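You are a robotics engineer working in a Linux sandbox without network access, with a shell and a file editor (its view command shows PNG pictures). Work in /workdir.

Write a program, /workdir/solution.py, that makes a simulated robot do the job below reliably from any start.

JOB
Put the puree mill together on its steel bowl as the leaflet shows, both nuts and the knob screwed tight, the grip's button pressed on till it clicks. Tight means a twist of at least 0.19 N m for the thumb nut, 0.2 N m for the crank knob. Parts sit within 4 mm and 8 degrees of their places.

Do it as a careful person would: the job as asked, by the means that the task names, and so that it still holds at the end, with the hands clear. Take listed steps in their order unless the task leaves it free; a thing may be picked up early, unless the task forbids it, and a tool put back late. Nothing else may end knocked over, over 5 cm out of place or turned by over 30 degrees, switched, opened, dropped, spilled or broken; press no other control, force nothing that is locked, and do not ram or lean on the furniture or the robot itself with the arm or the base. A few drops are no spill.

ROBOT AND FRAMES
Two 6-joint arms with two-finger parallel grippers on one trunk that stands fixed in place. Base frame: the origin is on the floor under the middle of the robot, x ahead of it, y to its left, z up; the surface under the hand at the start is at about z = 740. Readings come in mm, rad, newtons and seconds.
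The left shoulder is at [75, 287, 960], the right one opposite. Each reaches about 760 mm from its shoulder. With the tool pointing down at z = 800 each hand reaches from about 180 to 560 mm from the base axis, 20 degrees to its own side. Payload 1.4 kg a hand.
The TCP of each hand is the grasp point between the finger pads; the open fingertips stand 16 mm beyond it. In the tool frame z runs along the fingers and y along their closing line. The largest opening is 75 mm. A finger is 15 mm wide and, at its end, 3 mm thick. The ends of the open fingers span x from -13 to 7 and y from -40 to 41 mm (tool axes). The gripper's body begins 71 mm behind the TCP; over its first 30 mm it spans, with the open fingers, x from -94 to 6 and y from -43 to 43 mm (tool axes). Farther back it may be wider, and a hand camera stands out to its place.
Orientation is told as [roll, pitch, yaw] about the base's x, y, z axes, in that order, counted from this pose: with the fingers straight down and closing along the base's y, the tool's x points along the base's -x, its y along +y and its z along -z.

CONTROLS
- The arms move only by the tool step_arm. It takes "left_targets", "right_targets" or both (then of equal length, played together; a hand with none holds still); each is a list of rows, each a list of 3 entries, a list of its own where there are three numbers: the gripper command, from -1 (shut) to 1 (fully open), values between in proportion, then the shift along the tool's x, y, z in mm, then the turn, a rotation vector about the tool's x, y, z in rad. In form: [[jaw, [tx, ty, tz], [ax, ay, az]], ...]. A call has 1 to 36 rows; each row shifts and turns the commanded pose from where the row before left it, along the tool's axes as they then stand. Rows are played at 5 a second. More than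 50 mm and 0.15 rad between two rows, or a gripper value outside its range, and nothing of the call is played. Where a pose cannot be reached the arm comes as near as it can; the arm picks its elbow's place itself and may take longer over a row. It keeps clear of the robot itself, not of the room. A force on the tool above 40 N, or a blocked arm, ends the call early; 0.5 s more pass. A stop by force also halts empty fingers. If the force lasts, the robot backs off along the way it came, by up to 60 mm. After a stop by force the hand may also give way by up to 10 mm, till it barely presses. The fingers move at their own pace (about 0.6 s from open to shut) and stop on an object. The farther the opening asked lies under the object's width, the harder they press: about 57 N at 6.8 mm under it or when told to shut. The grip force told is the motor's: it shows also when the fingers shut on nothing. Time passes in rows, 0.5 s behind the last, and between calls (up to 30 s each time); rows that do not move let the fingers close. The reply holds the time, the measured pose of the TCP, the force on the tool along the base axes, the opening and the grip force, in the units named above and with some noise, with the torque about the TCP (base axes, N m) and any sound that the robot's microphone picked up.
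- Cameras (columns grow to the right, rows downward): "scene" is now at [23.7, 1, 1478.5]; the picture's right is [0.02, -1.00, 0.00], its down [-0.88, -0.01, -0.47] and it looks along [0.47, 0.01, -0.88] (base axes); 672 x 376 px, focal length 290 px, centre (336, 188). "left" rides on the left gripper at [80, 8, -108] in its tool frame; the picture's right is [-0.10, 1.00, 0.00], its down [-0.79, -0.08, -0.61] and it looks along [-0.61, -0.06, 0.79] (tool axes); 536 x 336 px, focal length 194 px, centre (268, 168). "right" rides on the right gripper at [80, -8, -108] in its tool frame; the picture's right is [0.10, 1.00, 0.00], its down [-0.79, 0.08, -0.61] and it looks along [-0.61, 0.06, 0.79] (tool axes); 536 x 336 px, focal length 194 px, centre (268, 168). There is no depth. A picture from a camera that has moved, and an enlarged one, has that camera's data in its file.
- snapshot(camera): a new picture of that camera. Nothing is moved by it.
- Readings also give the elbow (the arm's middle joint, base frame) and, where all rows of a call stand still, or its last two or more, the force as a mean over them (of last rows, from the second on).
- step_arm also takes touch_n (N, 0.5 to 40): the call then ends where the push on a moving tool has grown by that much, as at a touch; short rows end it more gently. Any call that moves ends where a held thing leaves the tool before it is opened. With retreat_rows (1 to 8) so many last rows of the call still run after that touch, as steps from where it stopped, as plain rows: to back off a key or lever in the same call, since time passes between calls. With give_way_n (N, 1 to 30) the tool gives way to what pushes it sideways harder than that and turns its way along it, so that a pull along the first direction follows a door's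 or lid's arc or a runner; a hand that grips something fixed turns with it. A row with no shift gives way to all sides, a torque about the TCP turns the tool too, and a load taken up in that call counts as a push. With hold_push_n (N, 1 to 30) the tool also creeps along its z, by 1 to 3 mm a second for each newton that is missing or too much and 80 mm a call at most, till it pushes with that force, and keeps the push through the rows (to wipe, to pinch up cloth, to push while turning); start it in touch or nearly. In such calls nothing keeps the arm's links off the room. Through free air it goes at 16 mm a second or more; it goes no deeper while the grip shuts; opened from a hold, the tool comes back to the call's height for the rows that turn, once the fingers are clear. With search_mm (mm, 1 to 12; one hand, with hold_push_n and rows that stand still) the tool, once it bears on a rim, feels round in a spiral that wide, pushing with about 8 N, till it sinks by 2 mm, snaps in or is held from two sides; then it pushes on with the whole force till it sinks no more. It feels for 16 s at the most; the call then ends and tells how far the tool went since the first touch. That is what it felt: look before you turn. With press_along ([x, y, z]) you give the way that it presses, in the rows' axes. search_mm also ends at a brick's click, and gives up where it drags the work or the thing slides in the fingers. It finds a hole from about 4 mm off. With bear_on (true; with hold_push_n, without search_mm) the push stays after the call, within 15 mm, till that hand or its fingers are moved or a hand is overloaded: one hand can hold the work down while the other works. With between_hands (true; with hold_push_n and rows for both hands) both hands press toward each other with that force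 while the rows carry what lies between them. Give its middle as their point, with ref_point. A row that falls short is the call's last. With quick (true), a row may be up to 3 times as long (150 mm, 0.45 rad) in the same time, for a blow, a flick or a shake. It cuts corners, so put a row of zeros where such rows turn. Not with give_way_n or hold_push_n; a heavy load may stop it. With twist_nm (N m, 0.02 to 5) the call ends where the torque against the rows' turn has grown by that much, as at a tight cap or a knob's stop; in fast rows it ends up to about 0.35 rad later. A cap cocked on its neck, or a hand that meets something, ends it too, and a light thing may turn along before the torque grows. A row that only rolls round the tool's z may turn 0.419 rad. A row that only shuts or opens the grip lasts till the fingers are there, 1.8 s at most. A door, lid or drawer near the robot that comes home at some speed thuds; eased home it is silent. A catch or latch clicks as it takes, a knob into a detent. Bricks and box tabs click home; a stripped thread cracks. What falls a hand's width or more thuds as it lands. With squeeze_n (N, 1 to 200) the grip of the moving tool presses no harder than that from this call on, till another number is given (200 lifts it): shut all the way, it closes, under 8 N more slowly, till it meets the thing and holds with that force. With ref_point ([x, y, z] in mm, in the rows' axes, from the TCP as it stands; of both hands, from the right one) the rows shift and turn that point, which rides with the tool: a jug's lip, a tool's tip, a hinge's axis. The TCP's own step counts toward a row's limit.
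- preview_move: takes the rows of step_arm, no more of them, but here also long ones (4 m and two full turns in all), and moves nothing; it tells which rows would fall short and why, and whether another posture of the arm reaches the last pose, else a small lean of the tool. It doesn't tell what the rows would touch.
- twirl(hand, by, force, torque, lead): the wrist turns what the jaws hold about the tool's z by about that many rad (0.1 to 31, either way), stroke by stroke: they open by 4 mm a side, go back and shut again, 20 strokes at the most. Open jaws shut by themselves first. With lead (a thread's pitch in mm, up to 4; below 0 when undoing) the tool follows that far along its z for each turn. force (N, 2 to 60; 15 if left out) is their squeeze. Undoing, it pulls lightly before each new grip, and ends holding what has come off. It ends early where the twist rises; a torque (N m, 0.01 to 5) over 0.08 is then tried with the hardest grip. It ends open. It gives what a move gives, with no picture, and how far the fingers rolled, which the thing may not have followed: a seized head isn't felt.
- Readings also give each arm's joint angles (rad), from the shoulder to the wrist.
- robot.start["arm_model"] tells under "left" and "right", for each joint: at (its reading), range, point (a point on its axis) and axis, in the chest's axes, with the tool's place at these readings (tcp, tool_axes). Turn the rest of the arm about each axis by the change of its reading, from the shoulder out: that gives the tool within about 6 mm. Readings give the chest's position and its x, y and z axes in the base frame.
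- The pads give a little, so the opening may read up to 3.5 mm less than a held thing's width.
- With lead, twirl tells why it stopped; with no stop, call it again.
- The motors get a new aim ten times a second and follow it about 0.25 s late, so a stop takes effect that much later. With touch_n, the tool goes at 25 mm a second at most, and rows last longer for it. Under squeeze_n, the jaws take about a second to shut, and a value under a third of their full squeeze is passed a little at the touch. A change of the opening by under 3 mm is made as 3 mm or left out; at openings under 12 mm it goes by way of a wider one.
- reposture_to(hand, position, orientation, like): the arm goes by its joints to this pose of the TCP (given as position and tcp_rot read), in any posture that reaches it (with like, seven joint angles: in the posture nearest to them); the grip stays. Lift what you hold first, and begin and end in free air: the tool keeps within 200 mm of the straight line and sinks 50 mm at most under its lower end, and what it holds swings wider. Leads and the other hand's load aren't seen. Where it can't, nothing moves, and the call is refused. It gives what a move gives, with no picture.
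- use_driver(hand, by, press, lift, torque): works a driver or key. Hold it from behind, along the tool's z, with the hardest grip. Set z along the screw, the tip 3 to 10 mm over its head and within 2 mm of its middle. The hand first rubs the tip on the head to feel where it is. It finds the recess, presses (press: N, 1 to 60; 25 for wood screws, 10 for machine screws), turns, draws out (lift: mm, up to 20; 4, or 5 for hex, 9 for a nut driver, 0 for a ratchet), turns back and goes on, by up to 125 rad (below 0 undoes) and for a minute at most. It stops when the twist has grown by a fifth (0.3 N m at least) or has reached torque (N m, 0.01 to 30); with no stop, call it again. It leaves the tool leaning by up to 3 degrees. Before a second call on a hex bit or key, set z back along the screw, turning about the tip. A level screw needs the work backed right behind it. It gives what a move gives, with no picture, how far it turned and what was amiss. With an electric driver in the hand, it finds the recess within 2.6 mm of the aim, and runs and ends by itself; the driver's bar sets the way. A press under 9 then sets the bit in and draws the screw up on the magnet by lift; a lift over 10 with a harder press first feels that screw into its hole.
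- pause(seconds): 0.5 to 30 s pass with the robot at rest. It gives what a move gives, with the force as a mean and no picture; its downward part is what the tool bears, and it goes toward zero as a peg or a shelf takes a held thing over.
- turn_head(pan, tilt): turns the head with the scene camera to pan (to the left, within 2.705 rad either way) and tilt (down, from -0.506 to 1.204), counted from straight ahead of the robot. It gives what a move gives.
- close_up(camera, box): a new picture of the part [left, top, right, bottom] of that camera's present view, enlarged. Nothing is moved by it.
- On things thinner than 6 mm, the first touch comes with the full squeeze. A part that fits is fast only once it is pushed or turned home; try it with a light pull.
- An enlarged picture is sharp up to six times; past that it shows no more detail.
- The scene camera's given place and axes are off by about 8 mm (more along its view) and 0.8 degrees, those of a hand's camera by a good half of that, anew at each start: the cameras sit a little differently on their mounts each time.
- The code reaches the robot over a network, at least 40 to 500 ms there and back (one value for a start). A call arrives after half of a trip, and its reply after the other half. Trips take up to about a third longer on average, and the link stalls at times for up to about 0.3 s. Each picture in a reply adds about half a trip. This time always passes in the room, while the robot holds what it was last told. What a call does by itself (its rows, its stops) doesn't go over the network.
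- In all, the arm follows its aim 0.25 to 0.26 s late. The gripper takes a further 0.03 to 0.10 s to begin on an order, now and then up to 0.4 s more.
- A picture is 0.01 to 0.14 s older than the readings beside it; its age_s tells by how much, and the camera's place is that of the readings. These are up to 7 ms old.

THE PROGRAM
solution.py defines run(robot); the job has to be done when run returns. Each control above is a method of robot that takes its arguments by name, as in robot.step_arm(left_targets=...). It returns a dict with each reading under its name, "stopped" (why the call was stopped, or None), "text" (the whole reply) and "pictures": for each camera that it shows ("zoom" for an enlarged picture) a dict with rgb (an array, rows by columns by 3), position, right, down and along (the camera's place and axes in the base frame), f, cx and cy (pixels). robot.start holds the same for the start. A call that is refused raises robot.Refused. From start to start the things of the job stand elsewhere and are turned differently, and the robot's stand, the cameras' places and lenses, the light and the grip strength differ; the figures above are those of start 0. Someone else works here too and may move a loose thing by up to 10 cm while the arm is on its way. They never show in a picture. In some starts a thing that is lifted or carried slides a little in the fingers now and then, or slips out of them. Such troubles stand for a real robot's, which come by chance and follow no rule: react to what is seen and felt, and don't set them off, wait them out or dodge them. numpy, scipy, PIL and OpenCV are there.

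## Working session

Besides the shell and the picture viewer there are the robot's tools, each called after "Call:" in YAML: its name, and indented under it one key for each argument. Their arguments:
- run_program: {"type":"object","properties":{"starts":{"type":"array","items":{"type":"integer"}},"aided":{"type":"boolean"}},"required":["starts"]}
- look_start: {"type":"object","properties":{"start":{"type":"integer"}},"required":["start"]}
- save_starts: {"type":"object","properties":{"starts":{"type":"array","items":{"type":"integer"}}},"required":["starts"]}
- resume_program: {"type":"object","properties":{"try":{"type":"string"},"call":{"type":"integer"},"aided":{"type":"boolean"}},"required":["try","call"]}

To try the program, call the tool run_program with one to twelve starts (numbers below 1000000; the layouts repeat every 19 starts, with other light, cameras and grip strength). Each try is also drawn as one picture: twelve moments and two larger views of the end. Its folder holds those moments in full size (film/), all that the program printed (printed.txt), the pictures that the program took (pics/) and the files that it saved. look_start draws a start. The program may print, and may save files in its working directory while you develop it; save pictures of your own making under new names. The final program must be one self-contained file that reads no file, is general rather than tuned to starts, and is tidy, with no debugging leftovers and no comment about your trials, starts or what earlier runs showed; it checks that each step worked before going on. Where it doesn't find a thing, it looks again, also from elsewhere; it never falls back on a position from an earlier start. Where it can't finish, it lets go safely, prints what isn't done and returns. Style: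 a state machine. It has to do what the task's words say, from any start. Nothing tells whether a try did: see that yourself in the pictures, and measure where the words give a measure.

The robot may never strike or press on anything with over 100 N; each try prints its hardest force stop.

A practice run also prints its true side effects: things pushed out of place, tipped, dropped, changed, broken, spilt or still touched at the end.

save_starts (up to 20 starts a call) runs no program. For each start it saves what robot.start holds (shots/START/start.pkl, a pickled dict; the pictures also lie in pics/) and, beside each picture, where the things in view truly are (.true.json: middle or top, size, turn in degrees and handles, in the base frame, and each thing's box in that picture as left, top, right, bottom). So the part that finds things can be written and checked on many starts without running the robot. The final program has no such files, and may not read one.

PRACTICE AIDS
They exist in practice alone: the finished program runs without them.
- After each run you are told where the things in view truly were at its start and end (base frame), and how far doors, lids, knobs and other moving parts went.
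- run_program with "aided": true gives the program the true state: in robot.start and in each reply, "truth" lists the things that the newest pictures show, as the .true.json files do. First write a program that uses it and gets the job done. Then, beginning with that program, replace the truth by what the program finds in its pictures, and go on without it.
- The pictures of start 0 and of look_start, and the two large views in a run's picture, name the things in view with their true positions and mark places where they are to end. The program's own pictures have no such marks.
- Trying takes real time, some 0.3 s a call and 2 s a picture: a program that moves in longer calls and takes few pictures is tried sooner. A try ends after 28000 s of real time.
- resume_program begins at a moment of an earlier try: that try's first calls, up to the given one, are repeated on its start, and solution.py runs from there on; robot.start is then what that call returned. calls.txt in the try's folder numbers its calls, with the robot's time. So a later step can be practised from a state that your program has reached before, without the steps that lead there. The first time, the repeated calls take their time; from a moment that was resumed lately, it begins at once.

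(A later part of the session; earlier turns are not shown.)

```bash
cd /workdir; wc -l src/*.py; ls runs | tail -20; cat solution.py; cat dev/harness.py
```

```text
   132 src/10_geometry.py
   146 src/20_table.py
   126 src/30_shapes.py
   290 src/35_parts.py
   149 src/40_fit.py
   107 src/45_census.py
   312 src/50_arm.py
   316 src/60_bench.py
   278 src/70_plan.py
   263 src/80_skills.py
   301 src/90_machine.py
  2420 total
048_start96
048_start97
048_start98
048_start99
049_start105
049_start106
049_start107
049_start108
050_start102
050_start105
050_start109
050_start110
050_start111
050_start112
050_start113
050_start114
051_start102
051_start110
051_start112
051_start113
import sys; sys.path.insert(0,'/workdir/dev')
from harness import *
run=harness(most=9)
"""Practice harness: logs, overlays, checkpoints."""
from lib import *
import traceback,builtins
NAMES={'mill bowl':'bowl','mill hopper':'hopper','sieve disc':'disc','mill paddle':'paddle','mill spring':'spring','thrust collar':'collar','cross bar':'bar','mill crank':'crank','wooden grip':'grip','grip button':'button','crank knob':'knob','thumb nut':'nut','bar rest':'rest'}
class Rec:
    def __init__(s,robot,base=0): s.r=robot;s.start=robot.start;s.Refused=robot.Refused;s.n=base;s.t=robot.start['time'];s.log=[];s.truth={};s.note(robot.start)
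    def note(s,r):
        if r.get('truth'):
            new={}
            for t in r['truth']: new.setdefault(NAMES.get(t['name'],t['name']),[]).append(t)
            s.truth.update(new)
    def __getattr__(s,n):
        def f(**k):
            r=getattr(s.r,n)(**k);s.n+=1;s.t=r.get('time',s.t);s.note(r)
            s.log.append((s.n,n,k,{a:b for a,b in r.items() if a!='pictures'}))
            if r.get('heard'): mill.trace('HEARD',r['heard'])
            return r
        return f
View.__getstate__=lambda v:{k:x for k,x in v.__dict__.items() if k not in('smooth','edge_cache')}
View.__setstate__=lambda v,d:v.__dict__.update(d,edge_cache={})
def shapes(things): return {**{n:t.shape for n,t in things.items()},'FINGER':FINGER,'PALM':PALM,'TRUNK':TRUNK[0]}
_big={}
def dump(obj,A,name):
    ids={id(s):n for n,s in shapes(A.bench.things).items()};ids[id(A.robot)]='robot'
    for o in (A.bench.table,A.bench.tiles):
        if o is None: continue
        if id(o) not in _big: _big[id(o)]=(o,os.path.abspath(f'ck/big{A.robot.n}_{len(_big)}.pkl'));pickle.dump(o,open(_big[id(o)][1],'wb'))
        ids[id(o)]=_big[id(o)][1]
    class Pk(pickle.Pickler):
        def persistent_id(s,o): return ids.get(id(o))
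    with open(name,'wb') as f: Pk(f).dump(obj)
def undump(name,robot=None):
    d=shapes(make_things())
    for k,v in d.items(): v.name=k
    d['robot']=robot
    class Up(pickle.Unpickler):
        def persistent_load(s,i): return d[i] if i in d else d.setdefault(i,pickle.load(open(os.path.dirname(name)+'/'+os.path.basename(i),'rb')))
    return Up(open(name,'rb')).load()
def rundir(run): return glob.glob('/workdir/runs/%03d_*'%int(run))[0]
def tr(A,name,near):
    ts=A.robot.truth.get(name.split()[-1],[])
    if not ts: return ''
    t=min(ts,key=lambda t:norm(np.array(t['centre'])-near[:3,3]));return f"T{t['centre'][:2]} z{t['foot_top_z']} yaw{t['yaw']} tilt{t['tilt']}"
def harness(most=0,resume=None,stop=None):
    def run(robot):
        os.makedirs('ck',exist_ok=True);rec=Rec(robot);f=open('trace.txt','w',buffering=1)
        mill.trace=lambda *a:builtins.print(f'{rec.n} {rec.t:.0f}',*a,file=f)
        def say(*a):
            mill.trace('##',*a)
            if 'in place' not in a[0]: builtins.print(f'[{rec.n} t{rec.t:.0f}]',*a)
        mill.print=say;state=State.CALIBRATE
        if resume and rec.t>1:
            rec.n=resume[1];state,A=undump(glob.glob(resume[0]+f'/ck/s{resume[1]:04d}_*.pkl')[0],rec)
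        else: A=Assembly(rec)
        Assembly.MOST_SETBACKS=most+A.setbacks
        for st in State:
            if st is State.END: continue
            def wrap(st=st,g=getattr(Assembly,st.name.lower())):
                def h(a):
                    m=a.move;mill.trace('==',st.name,*((m.arm.side,m.part.name) if m and st.name not in('CHOOSE','SEARCH','RECOVER') else ()),
                        *((round(m.cost,1),m.arm.kinematics.to_polar(m.part.pose@m.grasp),m.arm.kinematics.to_polar(m.goal@m.grasp)) if st.name in('FETCH','RELOCATE') else ()))
                    if st.name not in('CALIBRATE',) and not glob.glob(f'ck/s{rec.n:04d}_*'): dump((st,a),a,f'ck/s{rec.n:04d}_{st.name}.pkl')
                    if st is State.FINISH and a.bench.next_part or stop and stop(a,st): return State.END
                    return g(a)
                return h
            setattr(Assembly,st.name.lower(),wrap())
        _init=Fit.__init__;fits=[]
        def init(s,*a,**k): _init(s,*a,**k);fits.append(s);del fits[:-2]
        Fit.__init__=init
        _m,_h=Bench.measure,Bench.measure_hold
        def measure(b,part,views,*sp):
            before=part.pose;fits.clear();ok=_m(b,part,views,*sp)
            mill.trace('measure',part.name,ok,[(round(float(x.score),2),x.seen) for x in fits],show(change_between(before,part.pose)),part.pose[:3,3],round(yaw_of(part.pose)/DEG,1),tr(A,part.name,part.pose))
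            dump(list(fits),A,f'ck/f{rec.n:04d}_{part.name.replace(" ","")}.pkl');return ok
        def measure_hold(b,arm,views):
            before=arm.pose@arm.hold;fits.clear();ok=_h(b,arm,views);now=arm.pose@arm.hold
            mill.trace('hold',arm.held.name,ok,[(round(float(x.score),2),x.seen) for x in fits],show(change_between(before,now)),now[:3,3],round(yaw_of(now)/DEG,1),tr(A,arm.held.name,now))
            dump(list(fits),A,f'ck/f{rec.n:04d}_hold.pkl');return ok
        Bench.measure,Bench.measure_hold=measure,measure_hold
        _l=Arm.look
        def look(arm,table):
            p=arm.pose;v=_l(arm,table);mill.trace('look',arm.side,len(v.matched[0]) if v.matched else 'NOMATCH',show(change_between(p,arm.pose)));return v
        Arm.look=look
        _g=Arm.grips
        def grips(arm,w): r=_g(arm,w);mill.trace('grips',arm.side,r,w,arm.reading('gripper_width'),arm.reading('gripper_force'));return r
        Arm.grips=grips
        try: A.run(state)
        except Exception: builtins.print(traceback.format_exc()[-900:])
        builtins.print(f'end call {rec.n} t{rec.t:.0f} mounted {len(A.bench.mill)} cpu {time.process_time():.0f}')
        pickle.dump(rec.log,open('log.pkl','wb'))
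    return run
```

```bash
cd /workdir; cat src/90_machine.py
```

```text
# ---------------------------------------------------------------- the state machine

State = enum.Enum("State", "CALIBRATE SEARCH CHOOSE RELOCATE BRACE FETCH ALIGN INSERT SCREW PRESS RELEASE CHECK "
                           "LAND RECOVER FINISH END")


class Assembly:
    """Each state is the method of its name, which returns the next state."""

    MOST_SETBACKS = 30
    MOST_RELOCATIONS = 30
    MOST_INSERTS = 4
    MOST_LANDINGS = 3

    def __init__(self, robot):
        self.robot = robot
        self.bench = Bench(robot)
        self.plan = self.move = None
        self.spin = 0.0
        self.setbacks = self.relocations = self.inserts = self.landings = 0
        self.fastened = set()
        self.landed = False

    @property
    def seat(self):
        """Where the part at hand is to go, turned as it suits the hand."""
        return self.plan.seat(self.move.part) @ spun(self.spin)

    def run(self, state=State.CALIBRATE):
        while state is not State.END:
            try:
                state = getattr(self, state.name.lower())()
            except (Setback, self.robot.Refused) as setback:
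                print(f"Setback: {setback}.")
                self.setbacks += 1
                if self.setbacks > self.MOST_SETBACKS:
                    state = State.FINISH
                elif state is not State.CALIBRATE:
                    state = State.RECOVER

    def calibrate(self):
        self.bench.adjust_map(self.bench.map_table())
        self.bench.survey()
        return State.SEARCH

    def search(self):
        """Looks with the hands' cameras for parts that the scene camera doesn't show."""
        bench = self.bench
        for arm, azimuth in itertools.product(bench.arms, (15, -20, -50)):
            missing = [part for part in bench.parts if part.pose is None]
            if missing:
                polar = (400, azimuth * DEG * SIDES[arm.side], 990, -0.4 * SIDES[arm.side], 0, -15 * DEG, 0)
                bench.travel(arm, arm.within_reach(arm.kinematics.from_polar(polar)))
                view = arm.look(bench.table)
                bench.take_stock(Overview(view, [view]), missing)
        if self.bench.next_part and self.bench.next_part.pose is None:
            raise Setback(f"the {self.bench.next_part.name} is nowhere to be seen")
        return State.CHOOSE

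    def choose(self):
        if self.bench.next_part is None:
            return State.LAND if self.bench.braced else State.BRACE
        if self.bench.next_part.pose is None:
            return State.RECOVER
        self.plan = self.plan or Plan(self.bench)
        self.move, mounting = self.plan.next_transfer()
        if not mounting:
            return State.RELOCATE
        self.spin, self.inserts = yaw_of(self.move.goal) - yaw_of(self.plan.seat(self.move.part)), 0
        return State.BRACE if self.move.part.braced else State.FETCH

    def relocate(self):
        _, arm, part, grasp, goal = self.move
        self.relocations += 1
        if self.relocations > self.MOST_RELOCATIONS:
            return State.FINISH
        self.reach()
        close_on(arm, part, grasp)
        lift(arm, part.hover if part.perched else LIFT)
        set_down(self.bench, arm, goal)
        self.plan.shunned.pop()
        return State.CHOOSE

    def brace(self):
        """The hand that is not to work steadies the mill.  If that was the other's job, it takes over before that lets go."""
        bench, (_, arm, part, _, _) = self.bench, self.move
        holder, (pose, width) = bench.other(arm), self.plan.brace(part, arm)
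        if holder.brace != width or not holder.grips(width):
            leave_brace(bench, holder)
            take_brace(bench, holder, *self.plan.brace(part, arm))
        leave_brace(bench, arm)
        return State.FETCH if bench.next_part else State.LAND

    def fetch(self):
        _, arm, part, grasp, _ = self.move
        self.reach()
        close_on(arm, part, grasp)
        offset = (part.pose - self.seat)[:3, 3]
        if part.catch and norm(offset[:2]) < 4 and abs(offset[2]) < part.catch + 2:
            return State.SCREW if part.threaded else State.PRESS
        lift(arm, max(part.hover - offset[2], 10) if part.perched else LIFT)
        if part.host is not None:
            return State.ALIGN
        set_down(self.bench, arm, self.seat)
        return State.CHECK

    def post_watch(self, watcher, *visits):
        """Brings an idle hand to where it sees the work from the side; returns whether there is such a place.

        It keeps clear of the other hand, also where that visits the given poses.
        """
        arm = self.bench.other(watcher)
        for pose in self.plan.watch_poses(watcher, [arm.within_reach(pose) for pose in (arm.pose, *visits)]):
            if norm(change_between(watcher.pose, pose) * (1, 1, 1, 200, 200, 200)) < 20:
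                return True
            if way := self.bench.route(watcher, pose):
                watcher.move(*way, pace=45)
                watcher.set_jaws(FULL_OPENING)
                return True
        return False

    def attend(self, *visits):
        """Has the other hand watch the work, unless it steadies the mill; returns whether it does either."""
        _, arm, part, grasp, goal = self.move
        way_down = [shifted(goal @ grasp, rise * UP) for rise in (0, part.hover, part.hover + 35)]
        return self.bench.braced or self.post_watch(self.bench.other(arm), *visits, *way_down)

    def reach(self):
        _, arm, part, grasp, _ = self.move
        self.plan.shunned.append((arm, part, part.pose @ grasp))
        across = part.pose[1, 3] * SIDES[arm.side] < -90 and not self.bench.braced
        if across or not self.attend(*(shifted(part.pose @ grasp, rise * UP) for rise in (0, 80, 160))):
            self.bench.park(self.bench.other(arm))
        reach_for(self.bench, arm, part, grasp)

    def two_views(self, points):
        if not self.attend():
            raise Setback("the idle hand has no place to watch from")
        return self.bench.close_ups([self.move.arm] if self.move.part.name == "knob" else self.bench.arms, points)

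    def align(self):
        """Holds the part over its place, with the wrist wound up if it is to be screwed on, and measures both."""
        bench, (_, arm, part, _, _) = self.bench, self.move
        hover = shifted(over(self.seat, part.hover), self.plan.lead_in(part, arm))
        if self.inserts or part.perched and norm((arm.pose @ arm.hold - self.seat)[:2, 3]) < 10:
            arm.shake_to(hover @ inverse(arm.hold), pace=8)
        else:
            bench.travel(arm, hover @ inverse(arm.hold), shake=True)
        if part.threaded:
            roll = self.plan.stroke(part)[1]
            wind(arm, hover, roll)
            self.spin += roll - arm.kinematics.roll(hover @ inverse(arm.hold))
        confirm_hold(arm)
        if part.braced:
            trim_brace(bench, arm)
        views = self.two_views(np.vstack([part.points(arm.pose @ arm.hold), part.points(over(self.seat, part.entry - 15))]))
        if not bench.measure_hold(arm, views) or tilt_of(arm.pose @ arm.hold) > 15 * DEG:
            raise Setback(f"the {part.name} does not lie well in the fingers")
        spreads = [(2, 2, 0, 0, 0, 0.02), (7, 7, 0, 0, 0, 0.2)] + [(2, 2, 0, 0, 0, 1.6)] * (part.host == "paddle")
        if not bench.measure(bench.things[part.host], views, *np.multiply(spreads, (part.host != "crank", 1, 1, 1, 1, 1))):
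            raise Setback(f"the {part.host} is not seen where it was")
        return State.INSERT

    def insert(self):
        bench, (_, arm, part, _, _), seat = self.bench, self.move, self.seat
        hover = over(seat, part.hover) @ inverse(arm.hold)
        if (lead_in := self.plan.lead_in(part, arm)).any():
            bench.settle(arm, shifted(hover, 0.4 * lead_in), 1.5)
            arm.move(hover, pace=6)
        bench.settle(arm, over(seat, part.entry + 4.5) @ inverse(arm.hold), 1.0)
        home = {"hopper": lower_short, "disc": lower_short, "button": dab_on}.get(part.name, work_down)(bench, arm, seat)
        confirm_hold(arm)
        if not home:
            self.inserts += 1
            arm.move(hover, pace=6)
            if self.inserts == self.MOST_INSERTS:
                arm.move(shifted(hover, lead_in), pace=8)
                raise Setback(f"the {part.name} does not go on")
            return State.ALIGN
        if part.catch:
            return State.SCREW if part.threaded else State.PRESS
        if part.name == "crank" and abs(swing := self.plan.crank_swing(seat)) > 6 * DEG:
            arm.move(*(seat @ spun(yaw) @ inverse(arm.hold) for yaw in np.linspace(0, swing, 16)))
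            bench.place(paddle := bench.things["paddle"], paddle.pose @ spun(swing))
        return State.RELEASE

    def screw(self):
        _, arm, part, _, _ = self.move
        try:
            print(f"The {part.name} is tightened with {screw_down(self.bench, self.plan, arm):.2f} N m.")
            self.fastened.add(part)
        finally:
            arm.held = part
            let_go(arm, part.clear_rise)
        return State.CHECK

    def press(self):
        _, arm, part, _, _ = self.move
        if press_on(arm, self.seat):
            print(f"The {part.name} clicked.")
            self.fastened.add(part)
        return State.RELEASE

    def release(self):
        _, arm, part, _, _ = self.move
        let_go(arm, part.clear_rise)
        return State.CHECK

    def check(self):
        """Looks whether the part that was let go sits in its place."""
        bench, (_, arm, part, _, _) = self.bench, self.move
        part.pose = self.plan.seat(part)
        if part.braced:
            trim_brace(bench, arm)
        seat, views = self.plan.seat(part), self.two_views(part.points())
        free = np.array([1, 1, 1, 1, 1, 1] if part.host else [1, 1, 0, 0, 0, 0])
        if not bench.measure(part, views, free * (2.5, 2.5, 2.5, 0.015, 0.015, 0.04), free * (6, 6, 6, 0.05, 0.05, 0.08)):
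            part.pose = None
            raise Setback(f"the {part.name} is not on the mill")
        offset, tilt = change_between(seat, part.pose), tilt_of(inverse(seat) @ part.pose)
        trace("check", part.name, offset[:3], round(tilt / DEG, 1), round(offset[5] / DEG, 1))
        leeway = {"bowl": 2.5, "spring": 1.8}.get(part.name, 1.0)
        if max(norm(offset[:2]) / 6, abs(offset[2]) / 3, tilt / (6 * DEG)) > leeway:
            self.fastened.discard(part)
            raise Setback(f"the {part.name} is not home")
        if part.name == "crank" and abs(self.plan.crank_swing(part.pose)) > 10 * DEG:
            raise Setback("the crank has swung away from the bar")
        if part.catch and part not in self.fastened:
            raise Setback(f"the {part.name} is not fast")
        part.pose = nudged(seat, offset * ((0.6, 0.6, 0.3, 0, 0, 1) if part.braced else (1, 1, 0.3, 0, 0, 1)))
        part.mounted = True
        print(f"The {part.name} is in place.")
        return State.CHOOSE

    def land(self):
        """Lets the finished mill down and looks whether it sits flat in its bowl."""
        bench, (bowl, hopper) = self.bench, self.bench.parts[:2]
        self.landings += 1
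        if self.landings > self.MOST_LANDINGS:
            return State.FINISH
        for arm in bench.arms:
            leave_brace(bench, arm)
        for arm in (self.move.arm, bench.other(self.move.arm)):
            self.post_watch(arm)
        views = bench.close_ups(bench.arms, np.vstack([bowl.points(), hopper.points()]))
        if not (bench.measure(hopper, views, (2.5, 2.5, 2, 0.015, 0.015, 0.02), (9, 9, 5, 0.05, 0.05, 0.1))
                and bench.measure(bowl, views, (2, 2, 0, 0, 0, 0))):
            raise Setback("the mill is not seen where it was")
        if tilt_of(hopper.pose) > 3 * DEG or abs((hopper.pose - resting(hopper))[2, 3]) > 3:
            raise Setback("the hopper does not sit flat in the bowl")
        self.landed = True
        return State.FINISH

    def free_hands(self):
        """Puts down what is still held and brings both arms out of the way."""
        for arm in self.bench.arms:
            if arm.held and arm.reading("gripper_width") < 2:
                arm.held.pose, arm.held, arm.load = None, None, 0.0
            if arm.held and self.is_on_its_seat(arm):
                let_go(arm, arm.held.clear_rise)
        for arm in self.bench.arms:
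            leave_brace(self.bench, arm)
        for arm in self.bench.arms:
            if arm.held:
                self.put_aside(arm)
        for arm in sorted(self.bench.arms, key=lambda one: -abs(one.pose[1, 3])):
            self.bench.park(arm)

    def is_on_its_seat(self, arm):
        offset = (arm.pose @ arm.hold)[:3, 3] - self.plan.seat(arm.held)[:3, 3]
        return arm.held.host and norm(offset[:2]) < 4 and offset[2] < arm.held.entry - 4

    def put_aside(self, arm):
        """Sets the held part down on a free spot, or else where it was taken from."""
        part = arm.held
        goals = (min((upright(*spot, yaw=yaw) for yaw in ALL_ROUND),
                     key=lambda pose: abs(arm.kinematics.roll(pose @ inverse(arm.hold)))) for spot in self.plan.aside(arm, part))
        free = (goal for goal in goals if self.plan.hand_cost(arm, part, goal, inverse(arm.hold)) < np.inf)
        set_down(self.bench, arm, next(free, part.pose))

    def recover(self):
        self.free_hands()
        self.bench.picture_scene()
        self.bench.survey()
        bowl = self.bench.things["bowl"]
        if self.plan and bowl.pose is not None and norm((bowl.pose - self.plan.station)[:2, 3]) < 12:
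            bowl.mounted = True
        return State.SEARCH

    def finish(self):
        try:
            self.free_hands()
        except (Setback, self.robot.Refused) as setback:
            print(f"The hands may not be clear: {setback}.")
        missing = [part.name for part in self.bench.parts if not part.mounted] or ["seating the finished mill in its bowl"]
        print("The mill is assembled." if self.landed else f"Not done: {', '.join(missing)}.")
        return State.END


def run(robot):
    Assembly(robot).run()
```

```bash
cd /workdir; cat src/80_skills.py
```

```text
# ---------------------------------------------------------------- handwork

PITCH = 1.0
TIGHT, TIGHT_ENOUGH = 0.31, 0.25
RAISED = 5.0


def reach_for(bench, arm, part, grasp):
    """Brings the open fingers round the part, after a look at where it is now.

    Where the hand's camera can't make it out, the place counts once a new search has confirmed it.
    """
    arm.set_jaws(part.span)
    bench.make_way(arm, part.pose @ grasp)
    bench.travel(arm, part.approach(part.pose @ grasp), shake=True)
    if part.perched and bench.braced:
        trim_brace(bench, arm)
    seen = bench.measure(part, bench.close_ups([arm], part.points()), (3, 3, 0, 0, 0, 0.04), (7, 7, 0, 0, 0, 0.2))
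    if not seen and (part.missed_at is None or norm(part.pose[:3, 3] - part.missed_at) > 4):
        part.pose, part.missed_at = None, part.pose[:3, 3]
        raise Setback(f"the {part.name} is not seen where it was")
    if norm(part.approach(part.pose @ grasp)[:2, 3] - arm.pose[:2, 3]) > 4:
        arm.shake_to(part.approach(part.pose @ grasp))
    bench.settle(arm, part.pose @ grasp, 1.8)


def close_on(arm, part, grasp):
    arm.set_jaws(0)
    if not arm.grips(part.width):
        arm.set_jaws(part.span)
        arm.move(part.approach(part.pose @ grasp), pace=12)
        raise Setback(f"the fingers missed the {part.name}")
    arm.held, arm.hold = part, inverse(grasp)


def lift(arm, rise):
    pose, arm.load = arm.pose, arm.held.weight
    arm.move(pose, shifted(pose, rise * UP), pace=8)


def confirm_hold(arm):
    if not arm.grips(arm.held.width):
        raise Setback(f"the {arm.held.name} slipped")


def let_go(arm, rise):
    """Opens the fingers and lifts them off the part."""
    part, pose, arm.load = arm.held, arm.pose, 0.0
    part.pose, arm.held = pose @ arm.hold, None
    arm.move(pose, pace=4)
    arm.set_jaws(part.span)
    arm.move(arm.within_reach(shifted(pose, rise * UP)), pace=12)


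def set_down(bench, arm, goal):
    part, tool = arm.held, goal @ inverse(arm.hold)
    bench.make_way(arm, tool)
    bench.travel(arm, shifted(tool, 20 * UP), shake=True)
    confirm_hold(arm)
    bench.locate_hand(arm)
    arm.move(shifted(tool, -4 * UP), pace=4)
    if arm.pose[2, 3] > tool[2, 3] + 7:
        arm.move(shifted(tool, LIFT * UP), pace=8)
        raise Setback(f"the {part.name} does not come down to the table")
    let_go(arm, part.height - part.tip_z + 14)
    part.pose = goal


def wind(arm, pose, roll, sink=0.0, step=0.3, **options):
    """Turns the hand about the upright axis of the pose, to that roll, while it sinks a little."""
    start = pose @ inverse(arm.hold)
    offset = arm.kinematics.roll(start)
    first, last = arm.kinematics.roll(arm.pose) - offset, roll - offset
    shares = np.linspace(0, 1, int(abs(last - first) / step) + 2)[1:]
    return arm.move(*(shifted(pose, -share * sink * UP) @ spun(first + share * (last - first)) @ inverse(arm.hold)
                      for share in shares), spin=0.44, quick=True, **options)


def work_down(bench, arm, seat):
    """Lowers the held part with a light circling; returns whether it got home, or as far as its catch."""
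    part = arm.held
    swing = {"crank": 1.2 * DEG, "bar": 0.3 * DEG}.get(part.name, 0.0)

    def circle(top, bottom, rows, sway):
        command = arm.command_for(over(seat, bottom) @ inverse(arm.hold)) @ arm.hold
        arm.play([shifted(command, rise * seat[:3, 2] + sway * heading(1.5 * row)) @ spun(sway * swing * np.sin(0.6 * row))
                  @ inverse(arm.hold) for row, rise in enumerate(np.linspace(top - bottom, 0, rows))]
                 + [command @ inverse(arm.hold)])

    aim = now = arm.height_over(seat)
    sways = [4.0, 3.2, 2.4]
    while True:
        top, aim = aim, max(now - (12 if now > part.entry - 14 or swing else 30), part.catch - 3)
        circle(top, aim, 12, 2.4)
        now = arm.height_over(seat)
        trace("down", round(aim, 1), round(now, 1))
        while now > max(aim + 3.5, part.catch + 1.5):
            bench.locate_hand(arm)
            now = arm.height_over(seat)
            trace("stuck", round(now, 1))
            if now < part.catch + 2.2 or not sways:
                return now < part.catch + 2.2
            aim = now - 6
            arm.move(over(seat, now + 5) @ inverse(arm.hold), pace=4)
            circle(now + 2, aim, 30, sways.pop())
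            now = arm.height_over(seat)
        if aim <= part.catch - 3:
            return True


def lower_short(bench, arm, seat):
    """Stops a little short of the seat, so that the part slides home by itself and isn't wedged in the cone."""
    entry = arm.held.entry
    for height in (entry / 4, entry / 4 - 4):
        command = arm.command_for(over(seat, height) @ inverse(arm.hold))
        way = (arm.command - command)[:3, 3]
        arm.play([shifted(command, share * (way + 2.5 * tremble(row))) for row, share in enumerate(np.linspace(1, 0, 18))])
        trace("short", arm.height_over(seat))
        if arm.height_over(seat) < 0.7 * entry:
            return True
    return False


def dab_on(bench, arm, seat):
    """Finds the pin by dabs round about it, since the crank would follow any rubbing; returns whether it did."""
    for dab in range(14):
        command = arm.command_for(shifted(seat, 0.7 * np.sqrt(dab) * heading(2.4 * dab)) @ inverse(arm.hold))
        arm.play([shifted(command, np.interp(row, (0, 5, 16), (15, 12, 0)) * UP
                          + np.interp(row, (0, 6, 15, 16), (3, 1, 1, 0)) * tremble(row)) for row in range(17)], pace=8)
        bench.locate_hand(arm)
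        trace("dab", (arm.pose @ arm.hold - seat)[:3, 3])
        if arm.height_over(seat) < 5:
            return True
    return False


def resting(hopper):
    """The hopper's pose when it lies flat on the bowl."""
    return upright(*hopper.pose[:2, 3], TABLE_Z + hopper.place[2], yaw_of(hopper.pose))


def raised(hopper, holder):
    """The hopper's pose when the holder's side of it is off the bowl."""
    inward = unit((hopper.pose - holder.pose)[:3, 3] * (1, 1, 0))
    return nudged(resting(hopper), RAISED * np.r_[0.55 * UP, np.cross(UP, inward) / 146])


def take_brace(bench, arm, pose, width):
    """Takes hold of the mill and raises that side of it off the bowl, on whose rim it would chatter during the work.

    The fingers shut while the hand is already rising, and a push inward makes up for the arm's drawing back.
    """
    hopper, inward = bench.things["hopper"], unit(pose[:3, 2] * (1, 1, 0))
    rise = 21 * UP + (3 + 5 * np.cos(arm.kinematics.roll(pose))) * inward
    arm.opening = width + 20
    bench.make_way(arm, pose)
    bench.travel(arm, gate_of(arm, pose))
    arm.shake_to(backed(pose, 40))
    bench.locate_hand(arm)
    arm.brace = width
    for _ in range(3):
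        bench.settle(arm, shifted(pose, -5 * UP), 1.5)
        arm.opening = width + 12
        arm.play([shifted(arm.command, rise)], pace=norm(rise) / 2.9, shut_from=1)
        if arm.grips(width):
            bench.place(hopper, raised(hopper, arm))
            return
        arm.set_jaws(width + 20)
    raise Setback(f"the {arm.side} hand has no hold on the mill")


def gate_of(arm, brace):
    """The pose from which the hand goes straight in to steady the mill."""
    return backed(brace, next((way for way in (70, 55) if arm.slack(backed(brace, way)) > 0.1), 40))


def trim_brace(bench, arm):
    """Follows the mill with the working hand's camera and keeps its held side a little raised; returns the views."""
    holder, hopper = bench.other(arm), bench.things["hopper"]
    rim = np.array([(66, 0, 0), (-66, 0, 0), (0, 66, 0), (0, -66, 0)]) * SIDES[holder.side]
    for tries_left in (3, 2, 1, 0):
        views = bench.close_ups([arm], hopper.points())
        if not bench.measure(hopper, views, (2.5, 2.5, 2, 0.015, 0.015, 0.015), (6, 6, 4, 0.03, 0.03, 0.04)):
            raise Setback("the hopper is not seen where it was")
        held_side, *other_sides = apply(hopper.pose, rim)[:, 2] - resting(hopper)[2, 3]
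        trace("raised", round(held_side, 1), np.array(other_sides))
        if abs(held_side - RAISED) < 2.5 and max(other_sides) < RAISED + 1 or not tries_left:
            break
        change = change_between(holder.pose, raised(hopper, holder) @ inverse(hopper.pose) @ holder.pose)
        holder.play([shifted(nudged(holder.command, change), (2 - row / 4) * tremble(row)) for row in range(9)])
    if not holder.grips(holder.brace) or not RAISED - 4.5 < held_side < RAISED + 7:
        raise Setback("the mill does not follow the hand that holds it")
    return views


def leave_brace(bench, arm):
    if arm.brace:
        width, arm.brace = arm.brace, None
        arm.set_jaws(width + 20)
        if not bench.braced:
            bench.place(hopper := bench.things["hopper"], resting(hopper))
        arm.move(arm.within_reach(gate_of(arm, arm.pose)), pace=12)


def tighten(arm, pose, last_roll, idle):
    """Turns on in small steps with the hardest grip; returns the greatest lasting twist beyond that of idle turning."""
    arm.set_jaws(0)
    roll, twists, lasting = arm.kinematics.roll(arm.pose), [0.2, 0.2], 0.0
    while lasting < TIGHT and roll > last_roll:
        roll -= 0.1 if len(twists) > 2 and twists[-1] > 0.1 else 0.25
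        wind(arm, pose, max(roll, last_roll))
        twists.append(arm.reading("wrist_torque")[2] - idle)
        lasting = max(lasting, np.mean(twists[-3:]))
        trace("tighten", round(roll, 2), arm.reading("wrist_torque")[2], round(idle, 2), change_between(arm.command, arm.read))
    return lasting


def screw_down(bench, plan, arm):
    """Runs the held part down its thread stroke by stroke and tightens it; returns the twist reached."""
    part = arm.held
    low, high = plan.stroke(part)
    part.pose, arm.held, arm.load = frame(plan.seat(part)[:3, :3], (arm.pose @ arm.hold)[:3, 3]), None, 0.0
    idle, twists, seated = [], [0.0], False
    for stroke in range(int(2 * np.pi * (part.catch + 3) / PITCH / (high - low))):
        travel = PITCH * (high - low) / (2 * np.pi)
        if seated:
            twists.append(tighten(arm, part.pose, low, np.median(idle or [0.1])))
        else:
            arm.set_jaws(part.width - 5)
            seated = wind(arm, part.pose, low, travel, twist_nm=0.2)
            idle += [] if seated else [arm.reading("wrist_torque")[2]]
        trace("stroke", stroke, seated, round(arm.kinematics.roll(arm.pose), 2), arm.reading("wrist_torque")[2], arm.reading("gripper_width"), arm.reading("gripper_force"), arm.reply["stopped"])
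        arm.set_jaws(part.span)
        part.pose = shifted(part.pose, -min(travel, max(part.pose[2, 3] - plan.seat(part)[2, 3], 0)) * UP)
        arm.hold = inverse(pinch(part.tip_z * UP, 0, 0))
        if stroke == 0:
            bench.locate_hand(arm)
        wind(arm, part.pose, high, step=0.4)
        if twists[-1] >= TIGHT or min(twists[-2:]) >= TIGHT_ENOUGH:
            return twists[-1]
        if seated or stroke % 3 == 0:
            if not bench.measure(part, trim_brace(bench, arm), (1.5, 1.5, 0.7, 0, 0, 0), (4, 4, 2, 0, 0, 0)):
                raise Setback(f"the {part.name} is not on its thread")
            trace("nut", change_between(plan.seat(part), part.pose)[:3], (arm.pose @ arm.hold - part.pose)[:3, 3])
            if norm((arm.pose @ arm.hold - part.pose)[:3, 3]) > 2.5:
                arm.shake_to(part.pose @ spun(high - arm.kinematics.roll(part.pose @ inverse(arm.hold))) @ inverse(arm.hold))
    raise Setback(f"the {part.name} does not come tight")


def press_on(arm, seat):
    """Pushes the held part straight down, harder and harder, till it clicks."""
    tool, clicked = shifted(arm.pose, -arm.height_over(seat) * UP), False
    for push in range(6, 37, 5):
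        arm.load = -push
        arm.move(tool, pace=5)
        trace("press", push, arm.reading("ft_force"), change_between(tool, arm.pose), arm.reply.get("heard"))
        if clicked := any(sound in str(arm.reply.get("heard")) for sound in ("snap", "click")):
            break
    arm.load = 0.0
    arm.move(tool, pace=10)
    return clicked
```

```bash
cd /workdir; cat src/70_plan.py
```

```text
# ---------------------------------------------------------------- planning

LIFT = 25.0
Transfer = collections.namedtuple("Transfer", "cost arm part grasp goal")


class Plan:
    """Where the mill is built, so that both arms reach it upright, and how each part gets there."""

    LEANS = np.array([0, 12, 24, -12, -24, 36, 46]) * DEG
    KEEP_OUT = (116, 86)
    AWKWARD = 7.0

    def __init__(self, bench):
        self.bench = bench
        self.known = {}
        self.shunned = []
        self.detoured = set()
        self.station = None
        free = self.free_radii([thing for thing in bench.standing() if thing not in bench.parts])
        spots = [(x, y) for x in range(300, 421, 10) for y in range(-130, 131, 10) if free(x, y) > 76]
        for spot in sorted(spots, key=self.station_cost):
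            self.station = upright(*spot)
            if all(self.can_fasten(part, arm) for part in bench.parts if part.braced for arm in self.fitters(part)):
                return
        raise Setback("there is no place to build the mill")

    def free_radii(self, things):
        """A function that tells how far a spot is from these things and from the table's edges."""
        free = self.bench.top.copy()
        for thing in things:
            cells = (thing.points()[:, :2] - TableMap.CORNER) / Overview.CELL
            cv2.fillConvexPoly(free, cv2.convexHull(cells[:, ::-1].astype(np.int32)), 0)
        radii = Overview.CELL * cv2.distanceTransform(free, cv2.DIST_L2, 5)
        return lambda x, y: radii[tuple(((x, y) - TableMap.CORNER) // Overview.CELL)]

    def distances(self, spot):
        return [norm(arm.kinematics.base[:2] - spot) for arm in self.bench.arms]

    @staticmethod
    def bar_yaw(spot):
        """The bar's direction at a station: sideways, but turned a little toward the farther arm."""
        return np.pi / 2 + (-DEG if spot[1] > 0 else DEG) * np.interp(abs(spot[1]), (20, 110), (20, 3))

    def blocks(self, part, spot):
        offsets = apply(inverse(upright(*spot, yaw=self.bar_yaw(spot))), part.points())[:, :2] / self.KEEP_OUT
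        return part.name != "bowl" and not part.perched and norm(offsets).min() < 1

    def station_cost(self, spot):
        near, far = sorted(self.distances(spot))
        known = [part for part in self.bench.parts if part.pose is not None]
        clearing = sum(0.7 + part.radius / 40 for part in known if self.blocks(part, spot))
        hand_overs = sum(all(norm((part.pose[:3, 3] - arm.kinematics.base)[:2]) > 560 for arm in self.fitters(part, spot))
                         for part in known)
        return clearing + 1.5 * hand_overs + norm(np.maximum([near - 385, far - 410, 330 - spot[0]], 0) / (20, 35, 20)) ** 2

    # ------------------------------------------------------------ places on the mill

    def fitters(self, part, spot=None):
        """The arms that may put the part on."""
        left, right = self.bench.arms
        near, far = (left, right) if (spot or self.station[:2, 3])[1] > 0 else (right, left)
        chosen = {"left nut": left, "right nut": right, "crank": far, "knob": near, "grip": far, "button": far}
        return [chosen[part.name]] if part.name in chosen else [left, right]

    def expected(self, part):
        return part.pose if part.mounted else self.seat(part)

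    def seat(self, part):
        """Where the part belongs."""
        if part.host is None:
            return self.station
        seat = self.expected(self.bench.things[part.host]) @ frame(position=part.place)
        if part.name == "hopper":
            return seat @ spun(self.bar_yaw(self.station[:2, 3]) - yaw_of(seat))
        if part.name in ("paddle", "crank"):
            swing = self.crank_swing(seat)
            return seat @ spun(swing + (np.pi / 2 if part.name == "paddle" else -wrapped(swing, np.pi / 2)))
        return seat

    def crank_swing(self, pose):
        """The turn after which a crank at this pose would lie along the bar and point to the farther arm."""
        return wrapped(yaw_of(self.expected(self.bench.things["hopper"])) + np.pi * (self.station[1, 3] > 0) - yaw_of(pose))

    def bodies_before(self, part):
        """The mill and the other things, as they will stand when it is the part's turn."""
        earlier = self.bench.parts[:self.bench.parts.index(part)]
        return [(one.shape, self.expected(one)) for one in earlier], self.bench.bodies(part, *earlier)

    def brace(self, part, arm):
        """The pose and width of the grip by which the other hand steadies the mill while the arm puts the part on.

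        It takes the lug on its side; for the knob it takes the bar, with the crank caught between the fingers.
        """
        hopper = self.expected(self.bench.things["hopper"]) @ spun(np.pi * (arm.side == "right"))
        if part.name == "knob":
            return hopper @ pinch((-36, 0, 70.5), 0, 72 * DEG), 26
        return hopper @ pinch((-85, 0, 54), 0, 54 * DEG), 30

    def bracing_balls(self, part, arm, drawn_back=0):
        pose, width = self.brace(part, arm)
        return self.bench.other(arm).balls(backed(pose, drawn_back), width)

    def lead_in(self, part, arm):
        """From where the part comes to hover over its place: the bar's end has to slide in between the other hand's fingers."""
        return 40 * (part.name == "bar") * SIDES[arm.side] * self.expected(self.bench.things["hopper"])[:3, 0]

    def turning(self, arm, part, seat, roll):
        """The tool's pose round a threaded part."""
        return pinch(seat[:3, 3] + part.tip_z * UP, bearing(seat[:3, 3] - arm.kinematics.base) + roll, 0)

    def stroke(self, part):
        """The rolls between which the hand can turn a threaded part without meeting anything."""
        (arm,), seat = self.fitters(part), self.seat(part)
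        holder, bodies = self.bench.other(arm).balls(*self.brace(part, arm)), sum(self.bodies_before(part), [])
        rolls = np.linspace(-1.85, 1.85, 38)

        def free(roll):
            pose = self.turning(arm, part, seat, roll)
            balls = arm.balls(pose, part.span)
            return arm.slack(shifted(pose, part.hover * UP)) > 0.08 and min(room(balls, bodies), gap_between(balls, holder)) > 3

        if (key := (part.name, *seat.ravel())) not in self.known:
            run = max((list(run) for is_free, run in itertools.groupby(rolls, free) if is_free), key=len, default=[0])
            self.known[key] = run[0], run[-1]

    def can_fasten(self, part, arm):
        holder, (brace, width) = self.bench.other(arm), self.brace(part, arm)
        return all(holder.slack(pose) > 0.1 and room(holder.balls(pose, width), []) > 12
                   for pose in (brace, backed(brace, 40))) and (not part.threaded or np.ptp(self.stroke(part)) > 1.2)

    def watch_pose(self, arm, lean=42, distance=365, aside=0):
        point = self.expected(self.bench.parts[0])[:3, 3] + 150 * UP
        yaw = bearing(point - arm.kinematics.base) - aside * DEG * SIDES[arm.side]
        pose = tool_pose((0, 0, 0), yaw, lean * DEG)
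        return shifted(pose, point + distance * unit(0.42 * UP - heading(yaw)) - apply(pose, arm.mount[:3, 3]))

    def watch_poses(self, arm, poses):
        """From where the arm can watch the mill while the other one goes through these poses; the nearest first."""
        taken = np.vstack([self.bench.other(arm).loaded_balls(pose) for pose in poses])
        for gap, *stance in itertools.product((30, 18), (42, 28), range(335, 460, 30), (0, 12, 25, -15, 40)):
            pose = self.watch_pose(arm, *stance)
            balls = arm.balls(pose, FULL_OPENING)
            if arm.slack(pose) > 0.12 and min(room(balls, self.bench.bodies()), gap_between(balls, taken)) > gap:
                yield pose

    # ------------------------------------------------------------ grasps

    def hand_cost(self, arm, part, pose, grasp, mounting=False):
        """How awkward it is to grasp the part at this pose and to lift it; infinite if it can't be done.

        A part that is to be mounted later has to leave some room for where the mill will truly stand by then.
        """
        tool = pose @ grasp
        key = (arm.side, part.name, mounting, pose is part.pose, *np.round(tool, 2).ravel(), round(yaw_of(pose) * part.period, 1))
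            rise = LIFT if on_table(pose) else part.hover
            doubt = mounting and on_table(pose) and part is not self.bench.next_part
            way = [tool, part.approach(tool), shifted(tool, rise * UP)]
            slack = min(arm.kinematics.slack(step) for step in way)
            gap = 0.0
            if slack > -0.2:
                give = arm.kinematics.give(tool, pose[:3, 3], part.weight)
                slack = min(arm.slack(step) for step in (*way[:2], nudged(way[2], -give))) - 0.03 * doubt
            if slack > 0.07:
                mill, others = self.bodies_before(part) if mounting else ([], self.bench.bodies(part))
                hands = np.vstack([arm.balls(step, part.span) for step in way[:2]])
                balls = hands if pose is part.pose else np.vstack([hands, part.balls(shifted(pose, rise * UP))])
                swept = np.vstack([balls + (0, 0, up, 0) for up in range(0, 140, 15)])
                gap = min(room(swept, mill) - 10 * doubt, room(swept, others) - doubt, room(hands, []) - 8 - doubt,
                          room(arm.balls(tool, part.span), [(part.shape, pose)]) + 3)
            if gap > 3.5 and mounting and part.braced:
                hands = np.vstack([hands, arm.balls(way[2], part.span), arm.balls(shifted(way[2], 70 * UP), part.span)[:-8]])
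                gap = min(gap, gap_between(hands, self.bracing_balls(part, arm)) - 10 - 10 * doubt)
                for one, back in itertools.product(self.bench.arms, (0, 35, 70)) if doubt else ():
                    gap = min(gap, gap_between(part.balls(pose), self.bracing_balls(part, one, back)) - 12)
            self.known[key] = 0.5 * max(9 - gap, 0) + 12 * max(0.25 - slack, 0) if gap > 3.5 else np.inf
            if gap > 3.5 and on_table(pose):
                eye = apply(way[1], arm.mount[:3, 3])
                self.known[key] += 6 * np.mean(~in_sight(part.points(pose)[::5], eye, mill + others, 1)) ** 2

    def mistrust(self, arm, part, tool):
        """The cost of grasping much as on an attempt that failed."""
        return sum(1.5 * np.exp(-4 * np.sum((tool - other)[:3, :3] ** 2)) for *who, other in self.shunned if who == [arm, part])

    def transfer(self, part, start, arms, goals, mounting=False):
        """The best way to bring the part from start to one of the goals, which come with costs; or None."""
        precise = mounting and part.host is not None
        leans = self.LEANS[:1 if part.threaded else 4] if precise else self.LEANS
        options = []
        for arm, lean in itertools.product(arms, leans):
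            roll, swap = arm.kinematics.roll, 1.5 * bool(arm.brace)
            liked = np.mean(self.stroke(part)) if precise and part.threaded else -0.6 * SIDES[arm.side] * precise
            for grasp in part.grasps(lean):
                if arm.kinematics.slack(start @ grasp) > -0.2:
                    cost = swap + 5 * abs(lean) + roll(start @ grasp) ** 2 + self.mistrust(arm, part, start @ grasp)
                    options += [Transfer(cost + extra + (1 + precise) * (roll(goal @ grasp) - liked) ** 2, arm, part, grasp, goal)
                                for extra, goal in goals]
        best = Transfer(25, *[None] * 4)
        for option in sorted(options, key=lambda one: one.cost):
            cost, arm, _, grasp, goal = option
            if cost >= best.cost:
                break
            for pose in (start, goal):
                if cost < best.cost:
                    cost += self.hand_cost(arm, part, pose, grasp, mounting)
            if cost < best.cost:
                best = option._replace(cost=cost)
        return best if best.arm else None

    def mounting(self, part, start):
        goals = [(0, self.seat(part) @ spun(yaw)) for yaw in np.arange(0, 6.2, part.period or ALL_ROUND[1])]
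        return self.transfer(part, start, self.fitters(part), goals, True)

    def free_spots(self, part, wish, keep_out):
        """Some spots, well apart, where the part can be put down; the nearest to the wish first."""
        free = self.free_radii(self.bench.standing(part))
        spots = [np.array((x, y)) for x in range(230, 600, 15) for y in range(-630, 631, 15)
                 if free(x, y) > part.radius + 24 and norm(self.station[:2, 3] - (x, y)) > keep_out]
        chosen = []
        for spot in sorted(spots, key=lambda one: norm(one - wish) - min(free(*one) - part.radius, 50)):
            if len(chosen) < 10 and all(norm(spot - other) > 45 for other in chosen):
                chosen.append(spot)
                yield spot

    def aside(self, arm, part):
        return self.free_spots(part, arm.kinematics.base[:2] + (340, 0), max(self.KEEP_OUT) + part.radius + 20)

    def relocation(self, part, worst=np.inf):
        """A move to where the part can be fetched from later, if need be into the other arm's reach; or None."""
        for arm in sorted(self.bench.arms, key=lambda one: (one not in self.fitters(part),
                                                            norm(one.kinematics.base - part.pose[:3, 3]))):
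            if not self.transfer(part, part.pose, [arm], [(0, part.pose)]):
                continue
            final = arm in self.fitters(part)
            for spot in self.aside(arm, part) if final else self.free_spots(part, (300, -40 * SIDES[arm.side]), 0):
                goals = []
                for goal in (upright(*spot, yaw=yaw) for yaw in ALL_ROUND[::2]):
                    if part.period or not goals:
                        onward = self.mounting(part, goal) if final else self.transfer(part, goal, self.fitters(part), [(0, goal)])
                    goals.append((onward.cost / 2 if onward and onward.cost < worst else np.inf, goal))
                move = self.transfer(part, part.pose, [arm], goals)
                if move:
                    return move
        return None

    def preparation(self):
        """A move that clears the station, or brings a part to where it can be fetched with ease; or None."""
        loose = [part for part in self.bench.parts if not part.mounted and part.pose is not None]
        blockers = [part for part in loose if not self.bench.mill and self.blocks(part, self.station[:2, 3])]
        stranded = (part for part in loose if part not in blockers and not self.mounting(part, part.pose))
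        for part in itertools.chain(blockers, stranded):
            if move := self.relocation(part):
                return move
        if blockers:
            raise Setback(f"the {blockers[0].name} is in the way")
        for part in loose if loose[0].braced else loose[:1]:
            move = self.mounting(part, part.pose)
            if move and move.cost > self.AWKWARD and not part.perched and part not in self.detoured:
                self.detoured.add(part)
                detour = self.relocation(part, self.AWKWARD - 2)
                if detour and detour.cost < move.cost - 2:
                    return detour
        return None

    def next_transfer(self):
        """A preparation, as long as no hand steadies the mill, else the next mounting; and whether it is the latter."""
        self.known.clear()
        if not self.bench.braced and (move := self.preparation()):
            return move, False
        part = self.bench.next_part
        if move := self.mounting(part, part.pose):
            return move, True
        raise Setback(f"the {part.name} cannot be reached")
```

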